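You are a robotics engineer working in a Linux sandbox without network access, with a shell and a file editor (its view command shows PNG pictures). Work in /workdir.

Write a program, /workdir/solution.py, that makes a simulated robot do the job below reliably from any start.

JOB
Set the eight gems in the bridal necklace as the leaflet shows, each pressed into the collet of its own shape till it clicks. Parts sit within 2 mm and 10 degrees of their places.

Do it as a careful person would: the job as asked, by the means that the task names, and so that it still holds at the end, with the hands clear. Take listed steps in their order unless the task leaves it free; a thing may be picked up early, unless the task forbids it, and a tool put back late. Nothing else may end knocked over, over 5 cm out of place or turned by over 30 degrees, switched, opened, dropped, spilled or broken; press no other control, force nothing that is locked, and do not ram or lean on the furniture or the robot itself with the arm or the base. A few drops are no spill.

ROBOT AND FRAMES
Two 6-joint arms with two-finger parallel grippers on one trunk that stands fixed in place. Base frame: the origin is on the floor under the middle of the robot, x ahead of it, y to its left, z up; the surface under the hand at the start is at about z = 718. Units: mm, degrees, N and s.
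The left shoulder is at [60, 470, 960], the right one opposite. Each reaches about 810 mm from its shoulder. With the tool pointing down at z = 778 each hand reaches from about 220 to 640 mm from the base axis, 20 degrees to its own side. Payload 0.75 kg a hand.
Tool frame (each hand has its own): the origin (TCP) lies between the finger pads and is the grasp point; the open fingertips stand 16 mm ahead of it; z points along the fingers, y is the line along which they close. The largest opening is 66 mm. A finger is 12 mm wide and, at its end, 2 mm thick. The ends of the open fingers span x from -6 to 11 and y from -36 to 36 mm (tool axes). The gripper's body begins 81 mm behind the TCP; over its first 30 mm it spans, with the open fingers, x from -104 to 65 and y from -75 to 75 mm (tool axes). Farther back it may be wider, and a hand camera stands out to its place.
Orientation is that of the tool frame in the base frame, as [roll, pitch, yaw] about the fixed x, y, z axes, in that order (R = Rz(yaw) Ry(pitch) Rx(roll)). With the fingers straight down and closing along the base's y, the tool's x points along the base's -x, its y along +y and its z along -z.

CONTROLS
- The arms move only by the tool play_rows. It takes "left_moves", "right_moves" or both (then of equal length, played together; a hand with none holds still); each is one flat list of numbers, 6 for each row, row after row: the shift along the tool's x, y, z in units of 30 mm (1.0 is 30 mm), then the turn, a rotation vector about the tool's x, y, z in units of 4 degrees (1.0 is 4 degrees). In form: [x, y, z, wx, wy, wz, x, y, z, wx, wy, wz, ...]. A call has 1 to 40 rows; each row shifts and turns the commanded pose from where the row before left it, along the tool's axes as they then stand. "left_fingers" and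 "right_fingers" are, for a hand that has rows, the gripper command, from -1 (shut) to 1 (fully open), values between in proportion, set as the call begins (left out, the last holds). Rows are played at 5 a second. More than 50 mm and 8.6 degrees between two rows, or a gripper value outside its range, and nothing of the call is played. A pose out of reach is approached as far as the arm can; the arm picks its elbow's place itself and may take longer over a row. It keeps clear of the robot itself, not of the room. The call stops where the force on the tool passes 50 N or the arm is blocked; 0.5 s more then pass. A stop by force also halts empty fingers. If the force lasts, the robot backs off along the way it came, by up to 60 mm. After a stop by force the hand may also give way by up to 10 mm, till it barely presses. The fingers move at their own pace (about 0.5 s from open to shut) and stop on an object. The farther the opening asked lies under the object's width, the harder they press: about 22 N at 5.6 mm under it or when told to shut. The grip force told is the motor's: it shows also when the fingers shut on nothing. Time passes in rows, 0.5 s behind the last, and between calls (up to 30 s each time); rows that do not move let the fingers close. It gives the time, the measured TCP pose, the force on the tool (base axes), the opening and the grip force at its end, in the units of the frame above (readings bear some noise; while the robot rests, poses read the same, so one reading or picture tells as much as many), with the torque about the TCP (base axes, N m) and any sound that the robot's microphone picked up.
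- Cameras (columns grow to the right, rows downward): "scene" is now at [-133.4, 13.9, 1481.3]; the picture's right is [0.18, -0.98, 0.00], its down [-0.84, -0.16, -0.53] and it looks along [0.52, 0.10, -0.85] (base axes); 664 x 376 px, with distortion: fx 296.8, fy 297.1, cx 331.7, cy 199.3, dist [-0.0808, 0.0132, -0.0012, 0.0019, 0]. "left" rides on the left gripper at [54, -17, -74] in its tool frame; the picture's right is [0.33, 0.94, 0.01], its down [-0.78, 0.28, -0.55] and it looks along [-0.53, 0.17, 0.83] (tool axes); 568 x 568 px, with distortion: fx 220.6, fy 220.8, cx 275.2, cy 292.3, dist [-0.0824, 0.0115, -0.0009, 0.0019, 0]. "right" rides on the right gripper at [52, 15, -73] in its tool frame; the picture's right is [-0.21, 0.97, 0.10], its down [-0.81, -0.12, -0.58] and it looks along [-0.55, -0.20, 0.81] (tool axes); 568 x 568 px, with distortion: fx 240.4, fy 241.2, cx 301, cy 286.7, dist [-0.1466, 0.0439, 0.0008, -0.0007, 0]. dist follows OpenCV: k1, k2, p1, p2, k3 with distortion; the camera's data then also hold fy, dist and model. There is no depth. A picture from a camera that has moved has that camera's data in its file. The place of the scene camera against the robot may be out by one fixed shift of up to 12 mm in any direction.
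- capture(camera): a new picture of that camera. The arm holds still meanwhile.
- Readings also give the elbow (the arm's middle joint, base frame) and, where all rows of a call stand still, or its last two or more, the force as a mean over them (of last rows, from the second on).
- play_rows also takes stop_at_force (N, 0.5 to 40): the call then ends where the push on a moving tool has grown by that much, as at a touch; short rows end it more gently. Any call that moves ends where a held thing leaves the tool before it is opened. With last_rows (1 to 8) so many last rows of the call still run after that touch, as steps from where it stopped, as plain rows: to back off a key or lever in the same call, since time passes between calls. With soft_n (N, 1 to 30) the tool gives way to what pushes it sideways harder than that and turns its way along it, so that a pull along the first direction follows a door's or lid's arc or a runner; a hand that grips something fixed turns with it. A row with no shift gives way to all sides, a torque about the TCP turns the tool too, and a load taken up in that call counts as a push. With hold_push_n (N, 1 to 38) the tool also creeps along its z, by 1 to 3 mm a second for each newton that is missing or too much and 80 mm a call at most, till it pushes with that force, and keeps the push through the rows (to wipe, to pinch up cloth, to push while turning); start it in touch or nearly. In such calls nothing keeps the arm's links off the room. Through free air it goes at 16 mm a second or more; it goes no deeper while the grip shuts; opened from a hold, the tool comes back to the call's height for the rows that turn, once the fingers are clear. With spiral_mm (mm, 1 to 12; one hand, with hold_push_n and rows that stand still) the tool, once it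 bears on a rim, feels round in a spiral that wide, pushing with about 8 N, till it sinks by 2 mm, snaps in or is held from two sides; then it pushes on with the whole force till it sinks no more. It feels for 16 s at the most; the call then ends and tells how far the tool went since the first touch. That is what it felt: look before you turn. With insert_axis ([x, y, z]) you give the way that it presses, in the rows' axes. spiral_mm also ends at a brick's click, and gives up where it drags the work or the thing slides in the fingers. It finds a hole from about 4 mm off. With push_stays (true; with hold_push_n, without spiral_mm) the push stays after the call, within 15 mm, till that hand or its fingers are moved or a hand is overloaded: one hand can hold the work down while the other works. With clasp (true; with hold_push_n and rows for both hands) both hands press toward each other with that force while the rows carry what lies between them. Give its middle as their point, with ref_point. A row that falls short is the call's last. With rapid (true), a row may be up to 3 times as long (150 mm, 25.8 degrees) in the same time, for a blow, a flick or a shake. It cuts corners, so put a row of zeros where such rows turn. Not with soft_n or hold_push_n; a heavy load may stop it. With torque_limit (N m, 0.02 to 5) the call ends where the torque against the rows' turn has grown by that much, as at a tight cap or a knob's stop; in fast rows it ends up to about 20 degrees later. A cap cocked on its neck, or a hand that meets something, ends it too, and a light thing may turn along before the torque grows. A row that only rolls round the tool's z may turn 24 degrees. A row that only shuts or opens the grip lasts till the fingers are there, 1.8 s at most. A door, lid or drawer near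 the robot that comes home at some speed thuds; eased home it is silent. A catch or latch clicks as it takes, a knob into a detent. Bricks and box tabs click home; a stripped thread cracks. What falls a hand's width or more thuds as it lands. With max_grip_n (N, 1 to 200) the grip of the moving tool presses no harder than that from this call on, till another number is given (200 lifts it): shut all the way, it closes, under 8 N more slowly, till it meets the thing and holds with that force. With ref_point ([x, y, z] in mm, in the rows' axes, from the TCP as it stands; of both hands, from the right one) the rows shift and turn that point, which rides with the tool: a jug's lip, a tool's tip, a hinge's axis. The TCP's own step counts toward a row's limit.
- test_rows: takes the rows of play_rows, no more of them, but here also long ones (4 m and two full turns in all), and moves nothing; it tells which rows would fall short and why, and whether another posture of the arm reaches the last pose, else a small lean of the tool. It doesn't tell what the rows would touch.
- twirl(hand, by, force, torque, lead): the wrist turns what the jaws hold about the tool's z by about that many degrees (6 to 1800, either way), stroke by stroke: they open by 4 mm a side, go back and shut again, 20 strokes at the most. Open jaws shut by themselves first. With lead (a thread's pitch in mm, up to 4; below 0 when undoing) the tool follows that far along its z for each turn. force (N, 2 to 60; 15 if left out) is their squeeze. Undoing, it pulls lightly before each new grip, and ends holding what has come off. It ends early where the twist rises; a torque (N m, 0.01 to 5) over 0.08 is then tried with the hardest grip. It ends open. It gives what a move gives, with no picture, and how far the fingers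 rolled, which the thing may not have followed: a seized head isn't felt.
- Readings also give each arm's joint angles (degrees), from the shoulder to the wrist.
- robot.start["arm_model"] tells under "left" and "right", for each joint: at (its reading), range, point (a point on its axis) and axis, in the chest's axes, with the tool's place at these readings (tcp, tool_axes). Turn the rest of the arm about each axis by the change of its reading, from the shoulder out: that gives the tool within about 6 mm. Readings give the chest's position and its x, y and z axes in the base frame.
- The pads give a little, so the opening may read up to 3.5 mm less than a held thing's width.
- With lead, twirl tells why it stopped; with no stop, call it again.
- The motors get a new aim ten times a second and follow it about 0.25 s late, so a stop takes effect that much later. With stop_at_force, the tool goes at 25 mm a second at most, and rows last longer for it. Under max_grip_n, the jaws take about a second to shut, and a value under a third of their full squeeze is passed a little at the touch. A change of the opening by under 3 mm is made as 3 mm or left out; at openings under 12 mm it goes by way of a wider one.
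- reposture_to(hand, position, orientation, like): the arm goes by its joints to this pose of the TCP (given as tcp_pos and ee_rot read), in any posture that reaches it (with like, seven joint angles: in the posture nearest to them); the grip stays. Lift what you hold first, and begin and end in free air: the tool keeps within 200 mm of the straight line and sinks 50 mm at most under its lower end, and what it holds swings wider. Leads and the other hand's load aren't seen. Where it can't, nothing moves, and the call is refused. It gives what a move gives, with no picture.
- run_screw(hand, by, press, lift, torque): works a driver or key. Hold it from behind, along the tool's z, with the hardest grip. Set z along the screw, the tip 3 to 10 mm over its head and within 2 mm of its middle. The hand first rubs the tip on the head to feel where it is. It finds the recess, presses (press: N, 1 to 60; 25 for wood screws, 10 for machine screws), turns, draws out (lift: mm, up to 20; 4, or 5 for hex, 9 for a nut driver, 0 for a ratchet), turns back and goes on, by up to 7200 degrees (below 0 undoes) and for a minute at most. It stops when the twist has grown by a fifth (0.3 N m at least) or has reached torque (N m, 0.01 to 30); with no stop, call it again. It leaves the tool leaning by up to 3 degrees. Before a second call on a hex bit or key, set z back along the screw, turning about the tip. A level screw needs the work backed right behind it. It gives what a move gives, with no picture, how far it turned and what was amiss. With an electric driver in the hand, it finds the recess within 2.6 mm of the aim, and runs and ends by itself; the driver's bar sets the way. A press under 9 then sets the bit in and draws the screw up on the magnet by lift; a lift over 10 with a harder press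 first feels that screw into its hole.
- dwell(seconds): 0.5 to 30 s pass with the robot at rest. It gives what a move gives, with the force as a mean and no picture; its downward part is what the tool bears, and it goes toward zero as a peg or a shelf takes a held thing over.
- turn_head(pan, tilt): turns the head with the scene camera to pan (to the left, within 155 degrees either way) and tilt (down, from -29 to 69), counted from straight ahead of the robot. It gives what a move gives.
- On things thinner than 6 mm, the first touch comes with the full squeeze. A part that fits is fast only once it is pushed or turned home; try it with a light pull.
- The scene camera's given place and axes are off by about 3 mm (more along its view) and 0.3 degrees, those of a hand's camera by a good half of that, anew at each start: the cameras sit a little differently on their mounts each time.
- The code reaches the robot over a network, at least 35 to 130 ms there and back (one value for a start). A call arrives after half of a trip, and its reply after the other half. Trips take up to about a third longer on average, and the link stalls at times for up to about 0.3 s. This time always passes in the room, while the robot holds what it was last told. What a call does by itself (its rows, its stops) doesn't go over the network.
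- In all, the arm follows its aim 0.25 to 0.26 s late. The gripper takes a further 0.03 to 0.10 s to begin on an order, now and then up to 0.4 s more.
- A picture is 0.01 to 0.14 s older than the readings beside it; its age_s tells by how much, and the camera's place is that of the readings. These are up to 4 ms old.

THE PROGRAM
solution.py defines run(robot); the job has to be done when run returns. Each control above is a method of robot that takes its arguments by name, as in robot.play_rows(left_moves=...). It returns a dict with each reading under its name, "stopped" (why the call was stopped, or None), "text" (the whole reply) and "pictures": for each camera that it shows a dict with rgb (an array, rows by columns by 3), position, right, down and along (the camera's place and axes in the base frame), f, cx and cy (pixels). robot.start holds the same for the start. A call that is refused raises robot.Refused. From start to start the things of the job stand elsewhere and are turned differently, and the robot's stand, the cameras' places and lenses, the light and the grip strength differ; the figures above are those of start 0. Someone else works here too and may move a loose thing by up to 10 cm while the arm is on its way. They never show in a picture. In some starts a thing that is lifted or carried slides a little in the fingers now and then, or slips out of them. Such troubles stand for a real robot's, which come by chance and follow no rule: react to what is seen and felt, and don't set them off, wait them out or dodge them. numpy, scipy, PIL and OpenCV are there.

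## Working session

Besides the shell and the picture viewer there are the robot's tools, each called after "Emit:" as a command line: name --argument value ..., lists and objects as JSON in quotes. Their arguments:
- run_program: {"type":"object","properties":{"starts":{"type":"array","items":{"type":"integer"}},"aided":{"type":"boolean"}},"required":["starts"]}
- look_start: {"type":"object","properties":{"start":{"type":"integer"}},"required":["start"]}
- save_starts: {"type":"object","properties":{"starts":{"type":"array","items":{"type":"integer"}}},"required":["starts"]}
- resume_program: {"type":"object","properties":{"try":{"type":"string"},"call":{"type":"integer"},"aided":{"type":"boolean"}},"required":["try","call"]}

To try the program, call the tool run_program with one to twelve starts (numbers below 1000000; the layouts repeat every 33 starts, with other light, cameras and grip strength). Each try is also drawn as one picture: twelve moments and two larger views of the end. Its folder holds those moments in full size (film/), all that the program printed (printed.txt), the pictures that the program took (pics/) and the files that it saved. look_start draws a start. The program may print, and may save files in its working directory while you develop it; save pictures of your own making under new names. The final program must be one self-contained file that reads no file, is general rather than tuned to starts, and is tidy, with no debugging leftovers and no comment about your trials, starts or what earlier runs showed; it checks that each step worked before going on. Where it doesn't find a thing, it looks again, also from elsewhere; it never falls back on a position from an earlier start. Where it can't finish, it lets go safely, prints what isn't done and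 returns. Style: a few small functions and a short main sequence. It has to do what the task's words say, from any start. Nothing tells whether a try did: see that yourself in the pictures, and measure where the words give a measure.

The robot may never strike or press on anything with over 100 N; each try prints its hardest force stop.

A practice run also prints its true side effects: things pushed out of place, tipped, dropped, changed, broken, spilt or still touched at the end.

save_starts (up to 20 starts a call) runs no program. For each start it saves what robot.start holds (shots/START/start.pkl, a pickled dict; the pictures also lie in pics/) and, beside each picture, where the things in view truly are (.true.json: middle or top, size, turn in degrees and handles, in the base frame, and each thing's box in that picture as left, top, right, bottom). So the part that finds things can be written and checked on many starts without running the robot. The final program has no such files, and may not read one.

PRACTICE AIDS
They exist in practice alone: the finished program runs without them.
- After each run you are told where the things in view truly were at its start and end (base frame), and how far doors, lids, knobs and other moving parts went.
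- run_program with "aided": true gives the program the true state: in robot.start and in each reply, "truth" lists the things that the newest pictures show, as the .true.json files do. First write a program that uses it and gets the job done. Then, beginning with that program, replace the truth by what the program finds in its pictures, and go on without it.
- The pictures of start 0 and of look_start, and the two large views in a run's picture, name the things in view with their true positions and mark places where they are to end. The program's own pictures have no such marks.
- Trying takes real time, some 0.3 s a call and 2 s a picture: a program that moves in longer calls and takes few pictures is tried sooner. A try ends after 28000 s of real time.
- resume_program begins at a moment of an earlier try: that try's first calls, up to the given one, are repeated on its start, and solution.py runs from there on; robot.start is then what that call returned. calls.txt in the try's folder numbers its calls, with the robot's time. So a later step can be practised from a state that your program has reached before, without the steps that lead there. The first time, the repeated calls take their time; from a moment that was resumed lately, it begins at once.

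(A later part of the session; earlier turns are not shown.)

```bash
cd /workdir && cat src/g_bench.py src/h_plan.py
```

```text
# ---------------------------------------------------------------- the map of the bench

TABLE_Z = 718  # roughly; the block tells it exactly
WORK_AREA = flat(450, 0, TABLE_Z)


class Gem:
    def __init__(self, kind, pose):
        self.kind, self.pose = kind, pose
        self.grasp = None  # the tool's pose in the gem's axes
        self.pressed = False  # in vain, where it lies now
        self.in_doubt = False  # whether it needs a closer look


class Bench:
    """What is known of the work: the block's pose, the parts' size and where the gems are."""

    def __init__(self, robot):
        self.sounds = []
        self.arms = [Arm(robot, side, self.sounds) for side in ("left", "right")]
        self.busy = list(self.arms)
        self.size, self.block = 1.0, WORK_AREA
        self.loose, self.filled = [], []
        self.decoys = []  # gems that were not where they seemed to be

    def in_view(self, view, pose):
        return scaled(inv(view.place) @ pose, 1 / self.size)

    def in_room(self, view, pose):
        return view.place @ scaled(pose, self.size)

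    def on_block(self, x, y, z, yaw=0):
        return self.block @ scaled(flat(x, y, z, yaw), self.size)

    def block_place(self, points):
        return apply(inv(self.block), points) / self.size

    def is_on_block(self, pose):
        return pose[2, 3] > self.block[2, 3] + 20

    def is_on_necklace(self, pose):
        return self.block_place(pose[:3, 3])[2] > PLATE_Z

    def resting(self, pose):
        """The pose of a gem that lies level on whatever is under this pose."""
        x, y, _ = self.block_place(pose[:3, 3])
        inside = [cv2.pointPolygonTest(np.float32(outline), (x, y), True) for outline in (BLOCK, COLLAR, PENDANT)]
        z = LOOSE_Z if max(inside[1:]) > -6 else VELVET_Z * (inside[0] > 0)
        return self.on_block(x, y, z, yaw_of(pose) - yaw_of(self.block))

    def others(self, gem):
        return [other for other in self.loose + self.set_gems() if other is not gem]

    def lose(self, gem, why):
        """Gives up the map of the loose gems, since it has proved wrong."""
        self.loose = []
        self.decoys.append(gem)
        raise Trouble(f"the {gem.kind.name} gem {why}")

    def open_seats(self, kind):
        return [seat for seat in kind.seats if seat not in self.filled]

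    def set_gems(self):
        return [Gem(kind, self.on_block(*seat, PLATE_Z)) for kind in KINDS for seat in kind.seats
                if seat in self.filled]

    def make_way(self, arm=None):
        """Parks every arm but this one."""
        for other in self.busy:
            if other is not arm:
                here = other.pose()
                rest = frame((230, 370 if other.side == "left" else -370, TABLE_Z + 230), DOWN)
                other.move(raised(here, max(TABLE_Z + 90 - here[2, 3], 0)), rest)
        self.busy = [arm] if arm else []

    def look(self, arm):
        """A picture. Where the block shows in it, that corrects the arm's pose, or the block's if it was moved."""
        view = arm.look()
        free = view.free.copy()
        for gem in self.others(None):
            view.hide(self.in_view(view, gem.pose), gem_corners(gem.kind), 4)
        guess = self.in_view(view, self.block)
        before = arm.pose()  #DEV
        if view.shows(guess, PEARLS).mean() > 0.2:
            seen = see_block(view, guess, 120, 30, 0.15 + 3 / (1 + len(arm.sightings)) ** 2)
            if seen is not None:
                self.block_seen(arm, view, scaled(seen, self.size))
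        keep(view, guess, self.in_view(view, self.block))  #DEV
        view.free = free
        note("    look", view.n, arm.side, f"pearls {view.shows(guess, PEARLS).mean():.2f} ag {getattr(view, 'agreeing', 0):.2f}", view.has_block, (arm.pose() - before)[:3, 3].round(1), rotvec(arm.pose() @ inv(before)).round(1))  #DEV
        return view

    def block_seen(self, arm, view, seen):
        found = arm.usual_base @ inv(arm.base) @ view.place @ seen
        found = flat(*found[:2, 3], self.block[2, 3], yaw_of(found))
        if len(arm.sightings) > 2 and rows_for(self.block, found, 14, 2.5) > 1:
            for gem in self.loose:
                if self.is_on_block(gem.pose):
                    gem.pose = found @ inv(self.block) @ gem.pose
            self.block = found
            note("   BLOCK MOVED", view.n, self.block[:3, 3], round(yaw_of(found)))  #DEV
        view.place, view.has_block = self.block @ inv(seen), True
        arm.is_at(view.place @ arm.mount)


def overlook(bench, arm, x, y, height):
    """Points the hand at a place on the table, leaning as far as the reach demands."""
    bench.make_way(arm)
    out = np.r_[unit(arm.links.outward(np.array([x, y]))), 0]
    across = np.cross(out, (0, 0, 1))
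    for back in range(0, 400, 10):
        pose = frame((x, y, TABLE_Z + height) - back * out, rot(across * min(back / 3, 30)) @ DOWN)
        if arm.joints_for(pose)[2] > 50:
            break
    arm.base = arm.usual_base
    arm.move(raised(arm.pose(), max(TABLE_Z + 90 - arm.pose()[2, 3], 0)), pose, gap=40)


def calibrate_camera(arm, views):
    """Finds the camera's colour cast from the table and its true mounting from the fingertips."""
    steps = np.arange(-200, 200, 8)
    table = [view.from_above(inv(view.place) @ WORK_AREA, steps * 0.7, steps * 1.2, 0) for view in views]
    table = np.concatenate([colours[valid] for colours, valid in table]) + 1
    arm.white = np.median((table / table[:, 1:2])[table[:, 2] >= np.percentile(table[:, 2], 70)], 0)
    darkness = -np.max([view.rgb[..., 1] for view in views], 0)
    tips = [finger[:8] for finger in finger_corners(arm.reading("finger_gap"))]
    views[0].free[:] = 1
    old = arm.mount  #DEV
    arm.mount, _ = fit_outline(views[0], darkness, tips, arm.mount, (5, 5, 5, 0.3, 0.3, 0.3), (12, 8, 5, 3, 2.5), 4)
    arm.field.hide(arm.mount, np.concatenate(finger_corners(20)))
    note("mount", arm.side, (inv(old) @ arm.mount)[:3, 3], round(_, 2), arm.white)  #DEV


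def block_sightings(bench, views):
    """The views that agree on where the block is, each with the block's pose in it."""
    for first in views:
        seen = see_block(first, bench.in_view(first, WORK_AREA), 210, 180)
        if seen is not None:
            block = bench.in_room(first, seen)
            found = [(view, see_block(view, bench.in_view(view, block), 70, 18)) for view in views]
            found = [(view, pose) for view, pose in found if pose is not None]
            if len(found) > len(views) / 2:
                return found
    return []


def find_block(bench):
    """Places the block so that the camera places it implies match the arms' readings."""
    views = {arm: [] for arm in bench.arms}
    for places in ([(400, 130), (530, 30)], [(330, 0), (560, 200)]):
        for arm, sign in zip(bench.arms, (1, -1)):
            for x, y in places:
                overlook(bench, arm, x, sign * y, 270)
                views[arm].append(arm.look())
        found = block_sightings(bench, sum(views.values(), []))
        if found:
            break
    else:
        raise Missing("the necklace is not to be seen")

    def misfit(x):
        return np.ravel([apply(flat(*x[:4]), x[4] * inv(seen)[:3, 3]) - view.place[:3, 3] for view, seen in found])

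    rough = bench.in_room(*found[0])
    *place, bench.size = least_squares(misfit, [*rough[:3, 3], yaw_of(rough), 1]).x
    bench.block = flat(*place)
    note("block", np.array(place), bench.size, len(found), misfit([*place, bench.size]))  #DEV
    for arm in bench.arms:
        calibrate_camera(arm, views[arm])


def confined(bench, view, level):
    """The view of only where a loose gem may be: on the table or on the block's top, as the level is."""
    part = copy.copy(view)
    part.free = view.free.copy()
    part.hide(bench.in_view(view, bench.block), np.r_[at_height(BLOCK, 0), at_height(BLOCK, VELVET_Z - 2)], 2)
    if bench.is_on_block(level):
        part.free = view.free - part.free
    for gem in bench.set_gems():
        part.hide(bench.in_view(view, gem.pose), gem_corners(gem.kind))
    return part


def likeness_on(bench, view, level, colour, reach):
    part = confined(bench, view, level)
    return gem_likeness(part, bench.in_view(view, level), colour, reach, bench.is_on_block(level))


def see_gem_near(bench, view, kind, level, reach, height_doubt):
    """A gem near the origin of a level: how well its outline agrees, its likeness and its pose."""
    score = likeness_on(bench, view, level, kind.colour, reach)[0]
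    part = view if bench.is_on_block(level) else confined(bench, view, level)
    fits = []
    for x, y in peaks(score, 0.2)[:3] + [(0, 0)]:
        pose, agreeing = see_gem(part, kind, bench.in_view(view, level) @ flat(x, y), height_doubt)
        fits.append((agreeing, score[int(y + reach) // 2, int(x + reach) // 2], bench.in_room(view, pose)))
    best = max(fits, key=lambda fit: fit[0] + fit[1] / 2)
    shot(view, kind, bench.in_view(view, best[2]), f"{best[0]:.2f} {best[1]:.2f}")  #DEV
    return best


def identify(bench, views, kind, level, reach):
    """How well the views agree with a gem of this kind near the origin of a level, and that gem."""
    if kind.colour == "gold" and bench.is_on_block(level):
        views = [confined(bench, view, level) for view in views if view.has_block] or views
        level = bench.on_block(*bench.block_place(level[:3, 3])[:2], PLATE_Z)
        agreeing, pose = see_back(views, [bench.in_view(view, level) for view in views], kind, reach)
        return agreeing, Gem(kind, bench.resting(level @ scaled(pose, bench.size)))
    weights = np.array([(view.focal[0] / norm(view.place[:3, 3] - level[:3, 3])) ** 2 for view in views])
    shares, _, poses = zip(*(see_gem_near(bench, view, kind, level, reach, 1) for view in views))
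    misfits = [gilding_misfit(view, kind, bench.in_view(view, pose)) for view, pose in zip(views, poses)]
    shares = np.maximum(shares - 1.5 * np.array(misfits), 0)
    best = np.argmax(shares ** 4 * weights * [1 + 2 * view.has_block for view in views])
    if kind.colour == "gold":
        weights *= shares + 0.05  # a dazzled view says nothing against it
    return np.average(shares, weights=weights), Gem(kind, bench.resting(poses[best]))


def spots(bench, views, colour):
    """Where to look for a gem of this colour: a level, how far round its origin, its votes, the views of it."""
    for height, reach in ((0, 400),) if colour == "gold" else ((0, 480), (VELVET_Z, 120)):
        grids = [likeness_on(bench, view, bench.on_block(0, 0, height), colour, reach) for view in views]
        votes = sum(valid * (ndimage.maximum_filter(score, 7) - 0.35) for score, valid in grids)
        votes = ndimage.gaussian_filter(votes, 1.5)
        for x, y in peaks(votes, 0.1)[:5]:
            cell = int(y + reach) // 2, int(x + reach) // 2
            seen = [view for view, (_, valid) in zip(views, grids) if valid[cell]]
            yield bench.on_block(x, y, height), 10, votes[cell], seen or views
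    if colour == "gold":
        yield bench.on_block(0, 0, VELVET_Z), 120, 2, views


def gems_in(bench, views, kinds, known=()):
    """The gems, beside the known ones, that the spots in the views may be, each with a measure of sureness."""
    for colour in sorted({kind.colour for kind in kinds}):
        for (level, reach, votes, seen), kind in itertools.product(spots(bench, views, colour), kinds):
            if kind.colour != colour or any(apart(gem.pose, level) < 14 for gem in known):
                continue
            agreeing, gem = identify(bench, seen, kind, level, reach)
            doubts = sum(decoy.kind.name == kind.name and apart(decoy.pose, gem.pose) < 12 for decoy in bench.decoys)
            gem.in_doubt = agreeing < 0.8 or bench.is_on_block(level)
            gem.info = (votes, agreeing, len(seen))  #DEV
            yield votes * agreeing ** 2 * (agreeing / 4 if bench.is_on_block(level) else 1) / 3 ** doubts, gem


def likeliest(bench, found, least):
    """One gem for each open collet as far as they go, no two at one place, chosen to be the surest together."""
    names = [kind.name for kind in KINDS for _ in bench.open_seats(kind)]
    places = []
    for sureness, gem in sorted(found, key=lambda entry: -entry[0]):
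        if sureness > least / 3: note("  gem", gem.kind.name, gem.kind.tilt, gem.pose[:3, 3].round(), np.array([sureness, *gem.info]))  #DEV
        if sureness > least and all(apart(other.pose, gem.pose) > 14 for other in bench.set_gems()):
            if all(apart(pose, gem.pose) > 14 for pose, _ in places):
                places.append((gem.pose, {}))
            _, options = min(places, key=lambda place: apart(place[0], gem.pose))
            options.setdefault(gem.kind.name, (np.log(sureness / least), gem))
    table = [[options.get(name, (0, None)) for _, options in places] for name in names]
    pairs = linear_sum_assignment([[worth for worth, _ in row] for row in table], maximize=True)
    return [table[i][j][1] for j, i in sorted(zip(*pairs[::-1])) if table[i][j][1]]


def survey(bench):
    """Maps the loose gems from views round the block, and from further ones while any is missing."""
    views = []
    for shift, aside, least in ((0, 160, 0.3), (-45, 230, 0.1), (45, 80, 0.02)):
        for arm, sign in zip(bench.arms, (1, -1)):
            for ahead in (50, 140, -50, -150):
                overlook(bench, arm, *bench.block[:2, 3] + (ahead + shift, sign * aside), 210)
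                views.append(bench.look(arm))
        kinds = [kind for kind in KINDS if bench.open_seats(kind)]
        found = list(gems_in(bench, views, kinds))
        known = [gem for gem in likeliest(bench, found, least) if not gem.in_doubt]
        kinds = [kind for kind in kinds if sum(gem.kind is kind for gem in known) < len(bench.open_seats(kind))]
        found += gems_in(bench, views, sum(map(fallen, kinds), []), known)
        bench.loose = likeliest(bench, found, least)
        note("  MAP", views[-1].n, [(g.kind.name[:2], g.kind.tilt, *g.pose[:2, 3].round().astype(int).tolist()) for g in bench.loose])  #DEV
        if len(bench.loose) + len(bench.filled) == len(HOLES):
            return


# ---------------------------------------------------------------- planning

# A hold is a way to have a gem in the hand: across which of its directions, and how the hand leans.
Hold = namedtuple("Hold", "arm grip lean")
# A goal is where a hold puts the gem: to "set" it, or on the velvet to "rest" or "tip" it and take it anew.
Goal = namedtuple("Goal", "cost place purpose")

LEANS = (-50, -46, -42, -38, -33, -28, -21, -14, -7, 0, 10, 20, 28, 34, 38, 41, 44)
RESTS = [(0, 45), (-60, -80), (60, -80), (-92, -62), (92, -62)]  # bare velvet
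REGRIP_COST, HARD_TO_TAKE = 3, 9
CARRY = 58  # height of the fingertips over the table on their way


def grasp_of(bench, kind, grip, lean):
    """The tool's pose in the axes of the gem that it holds."""
    tilt, turn = np.sin(np.radians(lean)), flat(0, 0, 0, grip - 90)
    waist = bench.size * kind.waist[1] * turn[1, 0]
    return turn @ frame((waist - 5 * tilt, 0, 4.5 + 3 * abs(tilt)), rot((0, lean, 0)) @ DOWN) @ frame(-TIP)


def touches(bench, point):
    """Each arm with each pose that has the lower edge of its shut fingertips at a point."""
    return [(arm, flat(*point, yaw) @ frame(axes=rot((0, lean, 0)) @ DOWN) @ frame((4 * np.sign(lean), 0, 0) - TIP))
            for arm in bench.arms for yaw in range(0, 360, 15) for lean in LEANS]


def width_of(bench, kind, grasp):
    return np.ptp(gem_corners(kind) @ grasp[:3, 1]) * bench.size


def lifted(bench, arm, pose):
    """The pose at carrying height, and clear of the edge of the robot's stand."""
    x, _, z = apply(pose, TIP)
    room = arm.room_to_stand(arm.joints_for(pose)) if x < 400 else np.inf
    return flat(max(STAND[0] + 45 - x, 15 - room, 0), 0, max(bench.block[2, 3] + CARRY - z, 0)) @ pose


def clearance(bench, arm, tool, gap, others):
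    """How far the hand and its line of sight stay from gems, block, table and what stands behind the work."""
    finger = np.r_[np.linspace(FINGER[:-4], FINGER[4:], 7).reshape(-1, 3), np.linspace(FINGER[1], KNUCKLE, 7)]
    body = arm.body()
    sight = np.linspace(inv(arm.mount)[:3, 3], TIP / 4, 15)
    points = apply(tool, np.concatenate([body, *finger_corners(gap, finger), sight, [TIP]]))
    heights = points[:, 2] - bench.block[2, 3]
    lowest = heights[:len(body)].min()
    if bench.is_on_block(tool @ frame(TIP)):
        gaps = [max(lowest - 45, (lowest - 40) / 4)]
    else:
        outside = abs(bench.block_place(points)) - (*BLOCK[0], VELVET_Z)
        outside = np.c_[outside, 0.7 * (outside[:, :2] + outside[:, 2:] + 5)].max(1)
        gaps = [lowest - 8, outside[:len(body)].min() / 2.5, outside.min()]
    for gem in others:
        near = apply(inv(gem.pose), points)
        gaps.append(np.maximum(norm(near[:, :2], axis=1) - norm(gem.kind.outline, axis=1).max(), near[:, 2] - 12).min())
    back = max(apply(tool, TIP)[0] + 35, bench.block[0, 3] + 125)
    return min(*gaps, (back + 0.5 * heights - points[:, 0]).min() / 3 + 6)


def strain(bench, arm, tool, gap, others):
    """The cost of working at a pose: near the joints' ends, in a tight place, or blind to the necklace."""
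    cost, there, over_block = 0, arm.joints_for(tool), bench.is_on_block(tool @ frame(TIP))
    pressing = there + (0, 4 if over_block else 1, 0, 0, 0, 0)
    for joints in (pressing, arm.joints_for(lifted(bench, arm, tool))):
        spare = np.minimum(joints - LOWEST, HIGHEST - joints) / (20, 12, 36, 60, 30, 25)
        if spare.min() < 0.05:
            return np.inf
        cost += 4 * (np.maximum(1 - spare, 0) ** 2).sum() + joints[1] / 300
    room = min(clearance(bench, arm, tool, gap, others), arm.room_to_stand(there) / 2 - 6)
    if room < -3:
        return np.inf
    if over_block:
        shown = arm.field.shows(scaled(arm.mount @ inv(tool) @ bench.block, 1 / bench.size), PEARLS)
        cost += 40 * max(0.5 - shown.mean(), 0) ** 2
    return cost + 0.12 * max(7 - room, 0) ** 2 + sum(2 * (rows_for(bad, tool, 70, 15) < 1) for bad in arm.mishaps)


def best_turn(bench, kind, hold, pose, tip, others):
    """The least cost of a hold on a gem at a pose, and the turn by the gem's symmetry that gives it."""
    grasp = grasp_of(bench, kind, hold.grip, hold.lean)
    gap = width_of(bench, kind, grasp) + 9
    awkward = (hold.lean / (30 if hold.lean > 0 else 22)) ** 2 + kind.grips[hold.grip]
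    return min((awkward + strain(bench, hold.arm, pose @ flat(0, 0, 0, turn) @ tip @ grasp, gap, others), turn)
               for turn in range(0, 360, kind.repeat))


def plan(bench, gem, by_way_of_velvet=False):
    """The cheapest way to take a gem toward a collet: its cost, the hold, the turn to take it at, the goal."""
    kind, others = gem.kind, bench.others(gem)
    holds = [Hold(*hold) for hold in itertools.product(bench.arms, kind.grips, LEANS)]
    rests = [(*rest, VELVET_Z, yaw) for rest in RESTS for yaw in range(0, kind.repeat, 30)]

    def costs(pose, tip=np.eye(4)):
        near = [other for other in others if apart(other.pose, pose) < 190]
        return [best_turn(bench, kind, hold, pose, tip, near) for hold in holds]

    def improved(goals, table, place, purpose, onward=0):
        *place, yaw = place
        return [min(goal, Goal(cost + onward, (*place, yaw + turn), purpose), key=lambda goal: goal.cost)
                for goal, (cost, turn) in zip(goals, table)]

    def cheapest(table, goals):
        return min(((cost + goal.cost, hold, turn, goal) for hold, (cost, turn), goal in zip(holds, table, goals)),
                   key=lambda way: way[0])

    taking = costs(gem.pose)
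    goals = nowhere = [Goal(np.inf, None, None)] * len(holds)
    if kind.tilt == 180:
        ends, tip, purpose = rests, tipping(kind), "tip"
    elif kind.tilt == 90:
        ends, tip, purpose = rests, np.eye(4), "rest"
    else:
        ends, tip, purpose = [(*seat, PLATE_Z, 0) for seat in bench.open_seats(kind)], np.eye(4), "set"
    for place in ends:
        goals = improved(goals, costs(bench.on_block(*place), tip), place, purpose)
    if by_way_of_velvet or cheapest(taking, goals)[0] > REGRIP_COST:
        tables = {place: costs(bench.on_block(*place)) for place in rests}
        for last in (False, True):
            onward = {place: REGRIP_COST + cheapest(table, goals)[0] for place, table in tables.items()}
            goals = nowhere if last and by_way_of_velvet else goals
            for place, table in tables.items():
                goals = improved(goals, table, place, "rest", onward[place])
    return cheapest(taking, goals)


def can_slide(bench, gem, shift):
    """Whether the way over the table is clear of the block and the other gems."""
    way = np.linspace(gem.pose, shift @ gem.pose, 9)
    rooms = [norm(np.maximum(abs(bench.block_place(way[:, :3, 3])[:, :2]) - BLOCK[0], 0), axis=1)]
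    rooms += [np.array([apart(pose, other.pose) - 15 for pose in way]) for other in bench.others(gem)]
    return all(room.min() >= min(room[0], 20) for room in rooms)


def plan_slide(bench, gem):
    """For a gem that is hard to take: an arm, its pose on the gem's top and a shift that makes it easier."""
    def taking(pose):
        holds = itertools.product(bench.arms, gem.kind.grips, LEANS)
        return min(best_turn(bench, gem.kind, Hold(*hold), pose, np.eye(4), others)[0] for hold in holds)

    def touching(arm, touch, pose):
        return strain(bench, arm, pose @ touch, 0, others) / 2

    others = bench.others(gem)
    best = taking(gem.pose), None
    if best[0] < HARD_TO_TAKE or bench.is_on_block(gem.pose):
        return None
    top = np.r_[gem.kind.waist, gem_corners(gem.kind)[:, 2].max()] * bench.size
    ways = sorted(touches(bench, top), key=lambda way: touching(*way, gem.pose))[:10]
    for distance, heading in itertools.product((30, 60, 90), range(0, 360, 15)):
        shift = flat(*arc(distance, [heading + yaw_of(bench.block)])[0])
        if can_slide(bench, gem, shift):
            onward = taking(shift @ gem.pose) + distance / 60
            for way in ways:
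                cost = onward + max(touching(*way, pose) for pose in np.linspace(gem.pose, shift @ gem.pose, 4))
                best = min(best, (cost, (*way, shift)), key=lambda option: option[0])
    note("  slide", round(taking(gem.pose), 1), round(best[0], 1), best[1] and (best[1][0].side, best[1][2][:2, 3]))  #DEV
    return best[1]
```

```bash
cd /workdir && cat src/i_work.py; cat build.py; cat dev/exp11.py
```

```text
# ---------------------------------------------------------------- the work

def tip_height(arm):
    return apply(arm.pose(), np.concatenate(finger_corners(arm.reading("finger_gap"))))[:, 2].min()


def hover(bench, arm, pose, gap=None):
    """Rises and goes to the carrying height over a pose; a parked arm comes from above."""
    parked = arm not in bench.busy
    bench.make_way(arm)
    arm.base = arm.usual_base
    here, there = lifted(bench, arm, arm.pose()), lifted(bench, arm, pose)
    arm.move(here, *[raised(there, 30)] * parked, there, gap=gap)


def look_at_necklace(bench, arm):
    view = bench.look(arm)
    if not view.has_block:
        raise Trouble("the necklace is not in view")
    return view


def touch_velvet(bench, arm):
    """Rests the fingertips on the velvet; gives how much farther from the camera they are than it looks."""
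    ways = [(bench.on_block(*rest, VELVET_Z, yaw) @ frame(axes=rot((0, lean, 0)) @ DOWN) @ frame(-TIP), abs(lean))
            for rest in RESTS for yaw in range(0, 360, 30) for lean in LEANS]
    pose, _ = min(ways, key=lambda way: strain(bench, arm, way[0], 0, []) + way[1] / 20)
    hover(bench, arm, raised(pose, 50), gap=0)
    look_at_necklace(bench, arm)
    arm.move(raised(pose, 6))
    arm.touch_down(tip_height(arm) - apply(pose, TIP)[2])
    camera = look_at_necklace(bench, arm).place[2, 3]
    ratio = (camera - tip_height(arm)) / (camera - apply(pose, TIP)[2])
    note("size", arm.side, round(bench.size, 3), round(bench.size * ratio, 3), arm.reading("force"))  #DEV
    if abs(ratio - 1) > 0.06:
        raise Trouble("the fingertips did not come down on the velvet")
    return ratio


def measure_size(bench):
    """Finds the parts' exact size, and how far each camera is from its fingertips, by touch."""
    ratios = [attempt(bench, 4, touch_velvet, arm) or 1 for arm in bench.arms]
    factor = np.mean(ratios)
    bench.size *= factor
    for arm, ratio in zip(bench.arms, ratios):
        cameras = [(joints, inv(bench.block) @ pose @ inv(arm.mount)) for joints, pose in arm.sightings]
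        arm.mount = frame(apply(arm.mount, TIP) * (factor / ratio - 1)) @ arm.mount
        arm.sightings = [(joints, bench.block @ scaled(camera, factor) @ arm.mount) for joints, camera in cameras]


def find_again(bench, view, gem, reach, height_doubt):
    """Corrects a loose gem's pose from a picture; a gilt back may be lost in glare or against the gold."""
    if gem.kind.colour == "gold" and bench.is_on_block(gem.pose):
        return
    height_doubt = 0.3 if view.has_block else height_doubt
    agreeing, likeness, pose = see_gem_near(bench, view, gem.kind, gem.pose, reach, height_doubt)
    turn = wrap(yaw_of(pose) - yaw_of(gem.pose), gem.kind.repeat)
    note("    found", view.n, f"{agreeing:.2f} {likeness:.2f}", pose[:3, 3] - gem.pose[:3, 3], round(turn, 1))  #DEV
    if agreeing + likeness / 2 > 0.6:
        gem.pose = bench.resting(flat(*pose[:3, 3], yaw_of(gem.pose) + turn))
    elif gem.kind.colour != "gold":
        raise Trouble(f"the {gem.kind.name} gem is not where it was")


def viewpoints(bench, arm, gem):
    """Easy poses over a gem from three sides, each with its cost."""
    for side in (0, 120, 240):
        poses = [(lifted(bench, arm, gem.pose @ grasp_of(bench, gem.kind, side + turn, lean)), abs(lean) / 10)
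                 for turn in (-30, 0, 30) for lean in LEANS]
        yield min(((strain(bench, arm, pose, 40, []) + cost, pose) for pose, cost in poses), key=lambda way: way[0])


def examine(bench, gem):
    """Looks at a gem from three sides, to be sure which one it is and which face it lies on."""
    ways = {arm: list(viewpoints(bench, arm, gem)) for arm in bench.arms}
    arm = min(ways, key=lambda arm: sum(min(cost, 50) for cost, _ in ways[arm]))
    views = []
    for cost, pose in ways[arm]:
        if cost < np.inf:
            hover(bench, arm, pose, 45)
            views.append(bench.look(arm))
    if not views:
        bench.lose(gem, "lies out of reach")
    kinds = [upright(gem.kind), *fallen(upright(gem.kind))]
    agreeing, seen = max((identify(bench, views, kind, gem.pose, 24) for kind in kinds), key=lambda option: option[0])
    rivals = [identify(bench, views, kind, seen.pose, 2)[0] for kind in KINDS if kind.colour == seen.kind.colour]
    note("EXAM", views[-1].n, gem.kind.name, seen.kind.tilt, round(agreeing, 2), np.array(rivals))  #DEV
    if agreeing < max([0.6, *rivals]) - 0.2:
        bench.lose(gem, "is not what lies there")
    gem.kind, gem.pose = seen.kind, seen.pose


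def approach(bench, gem):
    """Brings an open hand over a gem; gives the arm and where its hold takes the gem."""
    for _ in range(3):
        cost, hold, turn, goal = plan(bench, gem, bench.is_on_necklace(gem.pose))
        if cost == np.inf:
            bench.lose(gem, "lies where no hand can take it")
        note("  plan", gem.kind.name, round(cost, 1), hold.arm.side, hold.grip, hold.lean, turn, goal.place)  #DEV
        gem.pose = before = gem.pose @ flat(0, 0, 0, turn)
        gem.grasp = grasp_of(bench, gem.kind, hold.grip, hold.lean)
        hover(bench, hold.arm, gem.pose @ gem.grasp, width_of(bench, gem.kind, gem.grasp) + 10)
        find_again(bench, bench.look(hold.arm), gem, 24, 2)
        if rows_for(before, gem.pose, 10, 10) < 1:
            break
    return hold.arm, goal


def open_and_rise(arm):
    arm.grip(arm.reading("finger_gap") + 8)
    arm.move(raised(arm.pose(), 6), raised(arm.pose(), 18), step=8)


def feel_table(bench, arm, gem):
    """Touches the table with the open fingers beside the gem, to learn the hand's height."""
    arm.settle(raised(gem.pose @ gem.grasp, 10), 2, tries=2)
    arm.touch_down(tip_height(arm) - gem.pose[2, 3])
    error = gem.pose[2, 3] - tip_height(arm)
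    note("    touch", round(error, 1), arm.reading("force"))  #DEV
    if abs(error) > 7:
        raise Trouble("the fingers did not come down beside the gem")
    arm.base = raised(arm.base, error - 0.4)
    find_again(bench, arm.look(), gem, 6, 0.3)


def close_in(bench, arm, gem):
    arm.move(raised(gem.pose @ gem.grasp, 16), step=15)
    find_again(bench, bench.look(arm), gem, 10, 2)


def point_at(bench, arm, gem, touch):
    """Brings the shut fingertips over a gem."""
    gem.grasp = touch
    hover(bench, arm, gem.pose @ touch, 40)
    find_again(bench, bench.look(arm), gem, 24, 2)
    close_in(bench, arm, gem)
    arm.grip(0)


def topple(bench, gem):
    """Pushes a gem that stands on its edge over onto its back."""
    def cost(arm, touch):
        return strain(bench, arm, gem.pose @ touch, 30, bench.others(gem)) + 10 * touch[2, 2]

    arm, touch = min(touches(bench, (0, 0, 13.5 * bench.size)), key=lambda way: cost(*way))
    to_crown = (gem.pose @ attitude(gem.kind))[:3, 2]
    point_at(bench, arm, gem, touch)
    start, end = (frame(distance * to_crown) @ gem.pose @ touch for distance in (17, -8))
    arm.move(raised(start, 22))
    arm.settle(start, 1.5, tries=3)
    arm.move(end, step=3)
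    gem.pose = frame(-10 * to_crown) @ gem.pose


def slide(bench, gem, arm, touch, shift):
    """Draws a gem over the table with the shut fingertips on its top."""
    point_at(bench, arm, gem, touch)
    arm.settle(flat(*-2.5 * unit(shift[:2, 3]), 5) @ gem.pose @ touch, (1, 1, 2), tries=3)
    arm.touch_down(5)
    arm.stroke(shift)
    gem.pose = bench.resting(arm.pose() @ inv(touch))
    arm.move(raised(arm.pose(), 6), raised(arm.pose(), 18), step=8)


def pick(bench, arm, gem):
    """Takes the gem that the hand hovers over, and sees how it sits between the fingers."""
    close_in(bench, arm, gem)
    if not bench.is_on_block(gem.pose):
        feel_table(bench, arm, gem)
    arm.settle(gem.pose @ gem.grasp, (1.3, 1.3, 0.8))
    arm.grip(0)
    gem.pressed = False
    note("    grip", round(arm.reading("finger_gap") - width_of(bench, gem.kind, gem.grasp), 1), arm.reading("finger_force"))  #DEV
    if abs(arm.reading("finger_gap") + 1.3 - width_of(bench, gem.kind, gem.grasp)) > 3:
        open_and_rise(arm)
        bench.lose(gem, "was not between the fingers")
    view = bench.look(arm) if bench.is_on_block(gem.pose) else arm.look()
    guess = bench.in_view(view, gem.pose)
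    seen, agreeing = fit_outline(view, tinted(view, gem.kind, guess), [gem_corners(gem.kind)], guess,
                                 (3, 3, 0.1, 0.3, 0.3, 12), (6, 4, 3, 2, 2), 0.25)
    d = inv(gem.pose) @ bench.in_room(view, seen)  #DEV
    note("    held", view.n, f"{agreeing:.2f}", d[:2, 3], rotvec(d).round(1)[2], (inv(arm.pose()) @ bench.in_room(view, seen))[:3, 3])  #DEV
    shot(view, gem.kind, seen, f"h{agreeing:.2f}")  #DEV
    gem.grasp = inv(bench.in_room(view, seen)) @ arm.pose()


def lower(bench, arm, gem, place, top):
    """Lowers the held gem onto a place of the block, past things as high as top; gives where it comes to rest."""
    for height, within in ((top + 9, 2), (top + 4.5, (0.7, 0.7, 1.5))):
        bench.look(arm)
        arm.settle(bench.on_block(*place[:2], height, place[3]) @ gem.grasp, within)
    arm.sink(height - place[2] + 1.5)
    bench.look(arm)
    if not arm.holds():
        raise Trouble(f"the {gem.kind.name} gem has slipped out")
    d = inv(bench.on_block(*place)) @ arm.pose() @ inv(gem.grasp); y = unit(gem.grasp[:2, 1])  #DEV
    note("   down", arm.robot.n, gem.kind.name[:2], arm.side[0], place[2], np.array([d[:2, 3] @ (y[1], -y[0]), d[:2, 3] @ y, d[2, 3]]).round(1), round(yaw_of(d)), arm.clicked)  #DEV
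    return bench.block_place((arm.pose() @ inv(gem.grasp))[:3, 3])


def put_down(bench, arm, gem, place):
    hover(bench, arm, bench.on_block(*place) @ gem.grasp)
    lower(bench, arm, gem, place, VELVET_Z)


def put_in(bench, arm, gem, place):
    """Lowers the held gem into its collet, and again if it is seen to have come down beside it."""
    hover(bench, arm, bench.on_block(*place) @ gem.grasp)
    for _ in range(3):
        *spot, height = lower(bench, arm, gem, place, RIM_Z)
        if height < (LOOSE_Z + RIM_Z) / 2 or arm.clicked:
            return
        if norm(np.subtract(spot, place[:2])) < 0.8:
            break
    raise Trouble(f"the {gem.kind.name} gem does not go into its collet")


def carry(bench, arm, gem, goal):
    """Leaves the held gem at its goal, or on the velvet if that fails."""
    if goal.purpose == "tip":
        gem.kind, gem.grasp = on_edge(gem.kind, hinge(gem.kind)), tipping(gem.kind) @ gem.grasp
    try:
        (put_in if goal.purpose == "set" else put_down)(bench, arm, gem, goal.place)
    except Trouble:
        if arm.holds():
            places = [(*rest, VELVET_Z, yaw) for rest in RESTS for yaw in range(0, 360, 15)]
            costs = [strain(bench, arm, bench.on_block(*place) @ gem.grasp, 35, bench.others(gem)) for place in places]
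            put_down(bench, arm, gem, places[np.argmin(costs)])
        raise
    finally:
        held = arm.pose() @ inv(gem.grasp)
        gem.pose = bench.resting(held)
        if arm.holds() and held[2, 3] > gem.pose[2, 3] + 5:
            arm.touch_down(held[2, 3] - gem.pose[2, 3])
        open_and_rise(arm)


def seat_under(bench, gem):
    """The open collet of its own shape that a gem lies in, if any."""
    for seat in bench.open_seats(gem.kind) * (not gem.kind.tilt):
        offset = inv(bench.on_block(*seat, LOOSE_Z)) @ gem.pose
        if norm(offset[:3, 3]) < 4 and abs(wrap(yaw_of(offset), gem.kind.repeat)) <= 15:
            return seat
    return None


def press_home(bench, arm, gem, seat):
    """Presses on the gem's table with the shut fingertips till it clicks."""
    gem.pressed = True
    arm.grip(0)
    bench.look(arm)
    tips = apply(arm.pose(), FINGER[:4])
    lowest = np.average(tips, 0, np.exp(2 * (tips[:, 2].min() - tips[:, 2])))
    top = bench.on_block(*np.add(seat, gem.kind.waist), LOOSE_Z + TOP_Z)[:3, 3]
    arm.settle(raised(frame(top - lowest) @ arm.pose(), 3), (1, 1, 2))
    arm.touch_down(tip_height(arm) - top[2])
    note("    top", round(tip_height(arm) - top[2], 1))  #DEV
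    if tip_height(arm) < top[2] + 2.2:
        arm.press(37)
    if not arm.clicked:
        raise Trouble(f"the {gem.kind.name} gem did not click")


def next_gem(bench, kind):
    """A loose gem of this kind, one on the block before the others."""
    if not any(gem.kind.name == kind.name for gem in bench.loose):
        survey(bench)
    gems = [gem for gem in bench.loose if gem.kind.name == kind.name]
    if not gems:
        raise Missing(f"no {kind.name} gem is to be seen")
    return max(gems, key=lambda gem: bench.is_on_block(gem.pose))


def advance(bench, kind):
    """Takes a gem of this kind a step on: into its collet, or to the velvet for another hold."""
    gem = next_gem(bench, kind)
    if gem.in_doubt or gem.kind.tilt:
        examine(bench, gem)
    gem.in_doubt = True  # till this step has worked
    if gem.kind.tilt == 90 and not bench.is_on_necklace(gem.pose):
        return topple(bench, gem)
    way = plan_slide(bench, gem)
    if way:
        return slide(bench, gem, *way)
    arm, goal = approach(bench, gem)
    if gem.pressed or not seat_under(bench, gem):
        pick(bench, arm, gem)
        carry(bench, arm, gem, goal)
        gem.in_doubt = goal.purpose != "rest"
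    seat = seat_under(bench, gem)
    if seat:
        if not arm.clicked:
            press_home(bench, arm, gem, seat)
        bench.loose.remove(gem)
        bench.filled.append(seat)
        bench.sounds.clear()
        note("SET", kind.name, arm.robot.n, arm.reply["time"])  #DEV
    return seat


def attempt(bench, tries, step, subject):
    """Repeats a step till it gives a result; poses where it fails are shunned from then on."""
    for _ in range(tries):
        try:
            result = step(bench, subject)
            if result:
                return result
        except Trouble as trouble:
            note("TROUBLE", bench.arms[0].robot.n, str(trouble)[:150])  #DEV
            for arm in bench.busy:
                arm.mishaps.append(arm.pose())
    return None


def run(robot):
    robot = Logged(robot)  #DEV
    bench = Bench(robot)
    try:
        find_block(bench)
        measure_size(bench)
        for kind in KINDS:
            for _ in kind.seats:
                if not attempt(bench, 15, advance, kind):
                    raise Trouble(f"a {kind.name} gem could not be set")
        print("All eight gems are set.")
    except (Trouble, Missing, robot.Refused) as trouble:
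        print(f"Stopped: {trouble}. Not set:", ", ".join(kind.name for kind in KINDS for _ in bench.open_seats(kind)))
    attempt(bench, 1, Bench.make_way, None)
import glob,sys
src=''.join(open(f).read() for f in sorted(glob.glob('/workdir/src/*.py')))
if len(sys.argv)>1:
    src+=''.join('\n'+open(f'/workdir/dev/{f}.py').read() for f in ['log']+sys.argv[1:])
else:
    src=''.join(l for l in src.splitlines(True) if '#DEV' not in l).rstrip()+'\n'
open('/workdir/solution.py','w').write(src)
_carry = carry; _plan = plan; _done = set(); _L = LEANS
def plan(bench, gem, by=False):
    if len(bench.filled) in _done: return _plan(bench, gem, by)
    holds = [Hold(*h) for h in itertools.product(bench.arms, gem.kind.grips, (-46, -42, 38, 41, 44))]
    (c, turn), h = min(((best_turn(bench, gem.kind, h, gem.pose, np.eye(4), bench.others(gem)), h) for h in holds), key=lambda w: w[0])
    return (c, h, turn, Goal(0, (0, 0, 26, 0), 'rest')) if c < 9 else _plan(bench, gem, by)
def carry(bench, arm, gem, goal):
    if len(bench.filled) in _done: return _carry(bench, arm, gem, goal)
    _done.add(len(bench.filled))
    rng = np.random.default_rng(int(abs(gem.pose[0, 3]) * 10))
    seats = [s for k in KINDS for s in k.seats]; best = None
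    for _ in range(600):
        x, y = seats[rng.integers(8)] + rng.uniform(-12, 12, 2)
        p = bench.on_block(x, y, rng.uniform(50, 56), rng.uniform(0, 360)) @ frame(axes=rot((0, rng.uniform(-62, 52), 0)) @ DOWN) @ frame(-TIP)
        up = (p @ inv(gem.grasp))[2, 2]
        if strain(bench, arm, p, 30, bench.others(gem)) < 9 and (best is None or up < best[0]): best = up, p
    p = best[1]
    hover(bench, arm, raised(p, 10)); arm.move(p); gem.pose = bench.resting(arm.pose() @ inv(gem.grasp)); arm.grip(45); arm.grip(45); arm.look()
    note('DROP', arm.robot.n, gem.kind.name[:2], [(t['tilt'], *bench.block_place(np.array(t['centre'])).round().astype(int).tolist()) for t in arm.robot.last['truth'] if t['name'] == gem.kind.name + ' gem' and norm(t['centre'][:2] - gem.pose[:2, 3]) < 50])
    raise Trouble('dropped')
```

```bash
cd /workdir && cat tr.sh ctx.sh dg.sh gz.py pv.py sv.py; ls runs | tail -8; ls runs/028_start0
```

```text
# troubles, slides, exams of a run
for d in runs/$1_start*; do echo "${d#runs/}: $(grep -E "TROUBLE|slide|EXAM|MOVED|DROP|Traceback" $d/o.txt | tr -s ' ' | sed -E 's/TROUBLE /T/;s/ the / /g;s/ gem / /;s/\(.[lr].*//;s/does not go into its collet/NOGO/;s/ \[[0-9. ]*\]$//' | cut -c1-60 | tr '\n' ';')"; done
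# ctx.sh RUN N before after
grep -B$3 -A${4:-0} "TROUBLE $2 " runs/*$1/o.txt | tr -s ' ' | sed -E 's/pearls //;s/\] \[.*/]/;s/\[ /[/g' | cut -c1-75 | tr '\n' ';'; echo; echo
# digest
for r in "$@"; do echo "== $r"; grep -E "plan|down|top|SET|TROUBLE|size|MOVED" runs/$r/o.txt | tr -s ' ' | sed -E 's/ down [0-9]+ //;s/ 27.6 //;s/ False//;s/SET [a-z ]*/SET /;s/\(.*//;s/ plan /P /' | cut -c1-80 | tr '\n' ';'; echo; done
from lib import *
# gz.py RUN a-b x,y,z ... : crops round a point (program frame)
ims=[]
for run,ns,p in zip(*[iter(sys.argv[1:])]*3):
  a,b=map(int,ns.split('-'));d=os.path.basename(glob.glob(f'runs/*{run}')[0]);L=readdir(d);p=np.array(eval(p),float)
  for i,(n,k,r) in enumerate(L):
    if n=='capture' and a<=i<=b:
        v=View(r['pictures'][k['camera']]);P=inv(v.read)
        if v.shows(P,p[None])[0]:
            c=v.pixels(P,p[None])[0];rr=38*v.focal[0]/apply(P,p)[2]
            ims.append(label(cv2.resize(crop(np.array(r['pictures'][k['camera']]['rgb']),c,rr,80/rr,False),(160,160)),str(i)))
save('pics/m1.png',tile(ims[-32:],8))
from lib import *
# pv.py RUN:n,n-m ... : whole pictures
ims=[]
if os.path.exists('pics/m1.png'): os.remove('pics/m1.png')
for arg in sys.argv[1:]:
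    run,ns=arg.split(':');N=[];L=readdir(os.path.basename(glob.glob(f'runs/*{run}')[0]))
    for a in ns.split(','): N+=range(int(a.split('-')[0]),int(a.split('-')[-1])+1)
    for i,(n,k,r) in enumerate(L):
        if n=='capture' and i in N:
            im=np.array(r['pictures'][k['camera']]['rgb'])[::-1,::-1].copy();ims.append(label(im,f'{run} {i}'))
s=1 if len(ims)<=2 else .75 if len(ims)<=6 else .55
save('pics/m1.png',tile([cv2.resize(i,None,fx=s,fy=s,interpolation=cv2.INTER_AREA) for i in ims],2 if len(ims)<=2 else 3 if len(ims)<=6 else 4))
from lib import *
import lib
class Fake:
    def __init__(s,st): s.start=st
def loadall(p):
    f=open(p,'rb');o=[]
    while True:
        try: o.append(pickle.load(f))
        except EOFError: return o
def state(run,a,b):
    d=os.path.basename(glob.glob(f'runs/*{run}')[0]);L=readdir(d);B=Bench(Fake(L[0][2]));o=open(f'runs/{d}/o.txt').read()
    x=[float(v) for v in re.search(r'block \[(.*?)\]',o)[1].split()];B.block=flat(*x);B.size=np.mean([float(v) for v in re.findall(r'size \w+ \S+ (\S+)',o)])
    last=None
    for l in o.splitlines():
        if ' plan ' in l: last=eval(l[l.index('('):].replace('np.float64',''))
        if l.startswith('SET') and int(l.split()[-2])<a: B.filled.append(last[:2])
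    V=[]
    for n,g,res,hb,free,white in loadall(f'runs/{d}/looks.pkl'):
        if a<=n<=b:
            v=View(L[n][2]['pictures'][L[n][1]['camera']]);v.rgb/=white;w=view_at(L,n);v.free=w.free;v.n=n;v.has_block=hb;v.place=B.block@inv(scaled(res,B.size));V.append(v)
    T={(t['name'][:-4],*t['centre'][:3],t['tilt']) for n,k,r in L[a:b+1] for t in r.get('truth',[]) if 'gem' in t['name']}
    return B,V,T
if __name__=='__main__':
  lib.note=lambda *a:None
  for arg in sys.argv[1:]:
    run,r=arg.split(':');B,V,T=state(run,*map(int,r.split('-')));t=time.time()
    ks=[k for k in KINDS if B.open_seats(k)];found=list(gems_in(B,V,ks));kn=[g for g in likeliest(B,found,.3) if not g.in_doubt];ks=[k for k in ks if sum(g.kind is k for g in kn)<len(B.open_seats(k))];print([k.name for k in ks]);found+=gems_in(B,V,sum(map(fallen,ks),[]),[g for g in likeliest(B,found,.3) if not g.in_doubt]);print(arg,len(V),f'{time.time()-t:.0f}s')
    for t in T:
        if any(apart(g.pose,flat(*t[1:3]))<12 for g in B.set_gems()): continue
        near=sorted([e for e in found if apart(e[1].pose,flat(*t[1:3]))<22],key=lambda e:-e[0])
        if t[4]>5 or t[3]>B.block[2,3]+15 or not near or near[0][0]<.5: print('  true',t,[(g.kind.name[:2],g.kind.tilt,round(s,2),np.round(g.info[:3],2)) for s,g in near[:2]])
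    print('  false',[(g.kind.name[:2],g.kind.tilt,B.block_place(g.pose[:3,3]).round(),round(s,2)) for s,g in sorted(found,key=lambda e:-e[0]) if s>.05 and all(apart(g.pose,flat(*t[1:3]))>22 for t in T)][:4])
027_start11
027_start2
027_start5
027_start99
028_start0
028_start104
028_start11
028_start99
calls.txt
film
film.png
fits.pkl
log.pkl
looks.pkl
o.txt
pics
printed.txt
shots.pkl
solution.py
```

```bash
cd /workdir && export OMP_NUM_THREADS=1; for s in 0 11 104 99; do echo "== $s"; grep -E "MAP|  gem " runs/028_start$s/o.txt | tail -9 | tr -s ' ' | cut -c1-140; done; ./ctx.sh 028_start99 297 6; ./ctx.sh 028_start99 310 5;  ./ctx.sh 028_start99 387 5; ./ctx.sh 028_start99 396 2; cat dev/log.py | head -60
```

```text
== 0
 gem small round 0 [ 263. -185. 714.] [2.37 2.37 1. 4. ]
 gem small round 0 [ 263. -185. 714.] [2.37 2.37 1. 4. ]
 MAP 946 [('sm', 0, 263, -185)]
 gem small round 0 [ 263. -185. 714.] [3.29 3.4 0.98 6. ]
 gem small round 0 [ 263. -185. 714.] [3.29 3.4 0.98 6. ]
 MAP 964 [('sm', 0, 263, -185)]
 MAP 1017 []
 MAP 1035 []
 MAP 1053 []
== 11
 gem round 0 [ 285. -380. 719.] [4.13 4.7 0.94 9. ]
 gem square 0 [275. 45. 719.] [3.42 3.54 0.98 8. ]
 gem round 0 [390. 166. 719.] [3.36 4.07 0.91 9. ]
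 gem drop 0 [ 492. -367. 719.] [ 2.21 7.53 0.54 14. ]
 gem drop 0 [451. 39. 719.] [ 1.18 6. 0.44 11. ]
 gem round 0 [ 715. -146. 719.] [0.08 0.26 0.54 2. ]
 gem round 0 [ 739. -121. 719.] [0.06 0.16 0.6 2. ]
 gem drop 90 [ 385. -122. 748.] [ 0.01 4.77 0.18 10. ]
 MAP 310 [('sq', 0, 395, -313), ('sm', 0, 487, -362), ('sm', 0, 456, 36), ('ro', 0, 285, -380), ('sq', 0, 275, 45), ('ro', 0, 390, 166)]
== 104
 gem square 0 [547. -75. 731.] [3.97 4.83 0.91 9. ]
 gem small round 0 [ 315. -274. 731.] [3.63 3.81 0.98 7. ]
 gem small round 0 [254. 30. 731.] [2.71 2.93 0.96 5. ]
 gem drop 0 [ 313. -273. 731.] [0.5 3.81 0.36 7. ]
 gem drop 0 [257. 28. 731.] [0.19 2.93 0.25 5. ]
 gem drop 180 [385. 35. 755.] [ 0.02 2. 1. 24. ]
 gem square 0 [469. -17. 755.] [0.02 0.75 0.46 9. ]
 gem square 0 [ 453. -142. 755.] [0.01 0.64 0.44 8. ]
 MAP 534 [('ro', 0, 463, -230), ('ro', 0, 477, 111), ('sq', 0, 376, -253), ('sq', 0, 547, -75), ('sm', 0, 315, -274), ('sm', 0, 254, 30)]
== 99
 gem square 0 [593. 108. 718.] [ 4.85 5.16 0.97 10. ]
 gem small round 0 [ 379. -192. 718.] [4.65 4.94 0.97 9. ]
 gem small round 0 [ 266. -174. 718.] [2.49 2.54 0.99 5. ]
 gem drop 0 [ 377. -191. 718.] [1.14 4.94 0.48 9. ]
 gem drop 0 [ 254. -177. 718.] [0.57 2.54 0.47 5. ]
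 gem square 0 [515. 0. 743.] [ 0.03 1.02 0.49 13. ]
 gem square 0 [501. 95. 743.] [ 0.01 0.52 0.45 10. ]
 gem drop 90 [529. -13. 743.] [ 0.01 0.63 0.37 13. ]
 MAP 449 [('sq', 0, 510, -145), ('ro', 0, 585, 179), ('ro', 0, 449, 274), ('sq', 0, 593, 108), ('sm', 0, 379, -192), ('sm', 0, 266, -174)]
 look 290 left 0.54 ag 0.85 True [-2.1 4.2 -0.1];EXAM 290 drop 90 0.66 [0.15 0.09]; look 293 right 0.56 ag 1.00 True [1.3 -0.7 1.3]; found 293 0.81 0.86 [0.6 0.11 -0.02] 3.2; look 295 right 0.54 ag 0.99 True [-0.4 0.4 -0.4]; found 295 0.92 0.84 [-0.09 -0.1 -0.01] -0.6;TROUBLE 297 the right arm stopped: stopped in row 1 (right hand): the held ;

EXAM 304 drop 90 0.6 [0.17 0.27]; look 307 right 0.76 ag 0.98 True [1.1 -0.3 1.1]; found 307 0.80 0.91 [0.17 -0.44 0. ] -2.0; look 309 right 0.63 ag 0.96 True [-0.9 0.6 -0.3]; found 309 0.75 0.90 [0.14 -0.18 0.01] 1.0;TROUBLE 310 the right arm stopped: stopped in row 1 (right hand): the force;

 look 381 right 0.57 ag 1.00 True [1.1 -0.6 1. ]; found 381 0.73 0.88 [0.06 -0.13 -0.01] 1.4; look 383 right 0.61 ag 1.00 True [-0.7 0.4 -0. ]; found 383 0.80 0.78 [0.01 -0.05 -0.01] -0.1; settle [4.47 2.18 14.75];TROUBLE 387 the right arm stopped: something is in its way;

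EXAM 395 drop 90 0.3 [0. 0.];TROUBLE 395 the drop gem is not what lies there;TROUBLE 396 the left arm stopped: stopped in row 18 (right hand): the held ;

import pickle, time as _time, os
np.set_printoptions(suppress=True, linewidth=200, precision=2)
class Logged:
    def __init__(s, robot):
        s._r = robot; s.start = robot.start; s.Refused = robot.Refused; s.n = 0
        s.f = open('log.pkl', 'wb'); pickle.dump(('start', {}, robot.start), s.f); s.last = robot.start
    def __getattr__(s, name):
        def call(**kw):
            r = getattr(s._r, name)(**kw); s.n += 1; s.last = r
            pickle.dump((name, kw, r), s.f); s.f.flush()
            return r
        return call

_notes = open('o.txt', 'w') if 'NOLOG' not in globals() else None
def note(*a):
    print(*a, file=_notes, flush=True)
_shots = []
def shot(v, kind, P, text, r=42, z=2.4):
    if norm(P[:3, 3]) > 190: return
    r = 19 * v.focal[0] / P[2, 3]; z = 100 / r
    c = v.pixels(P, np.array([[0, 0, 6.]]))[0]
    im = cv2.warpAffine(np.clip(v.rgb, 0, 255).astype(np.uint8), np.array([[1/z, 0, c[0]-r], [0, 1/z, c[1]-r]]), (200, 200), flags=cv2.INTER_CUBIC | cv2.WARP_INVERSE_MAP)
    for p in (outline_of(v, P, gem_corners(kind), 30)[1] - c + r) * z: cv2.circle(im, tuple((p * 16).round().astype(int).tolist()), 10, (0, 0, 255), -1, cv2.LINE_AA, 4)
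    im = im[::-1, ::-1].copy(); cv2.putText(im, f'{v.n} {text}', (3, 14), 0, .45, (255, 255, 0), 1, cv2.LINE_AA)
    with open('shots.pkl', 'ab') as f: pickle.dump((v.n, im), f)
    with open('fits.pkl', 'ab') as f: pickle.dump((v.n, kind.name, P, text, v.mount, v.white), f)
_run = run
def run(robot):
    import traceback
    try: _run(robot)
    except Exception as e:
        note(traceback.format_exc()); print('EXC', repr(e)[:150])
def keep(v, guess, result):
    with open('looks.pkl', 'ab') as f: pickle.dump((v.n, guess, result, v.has_block, np.packbits(v.free > .5), v.white), f)
```

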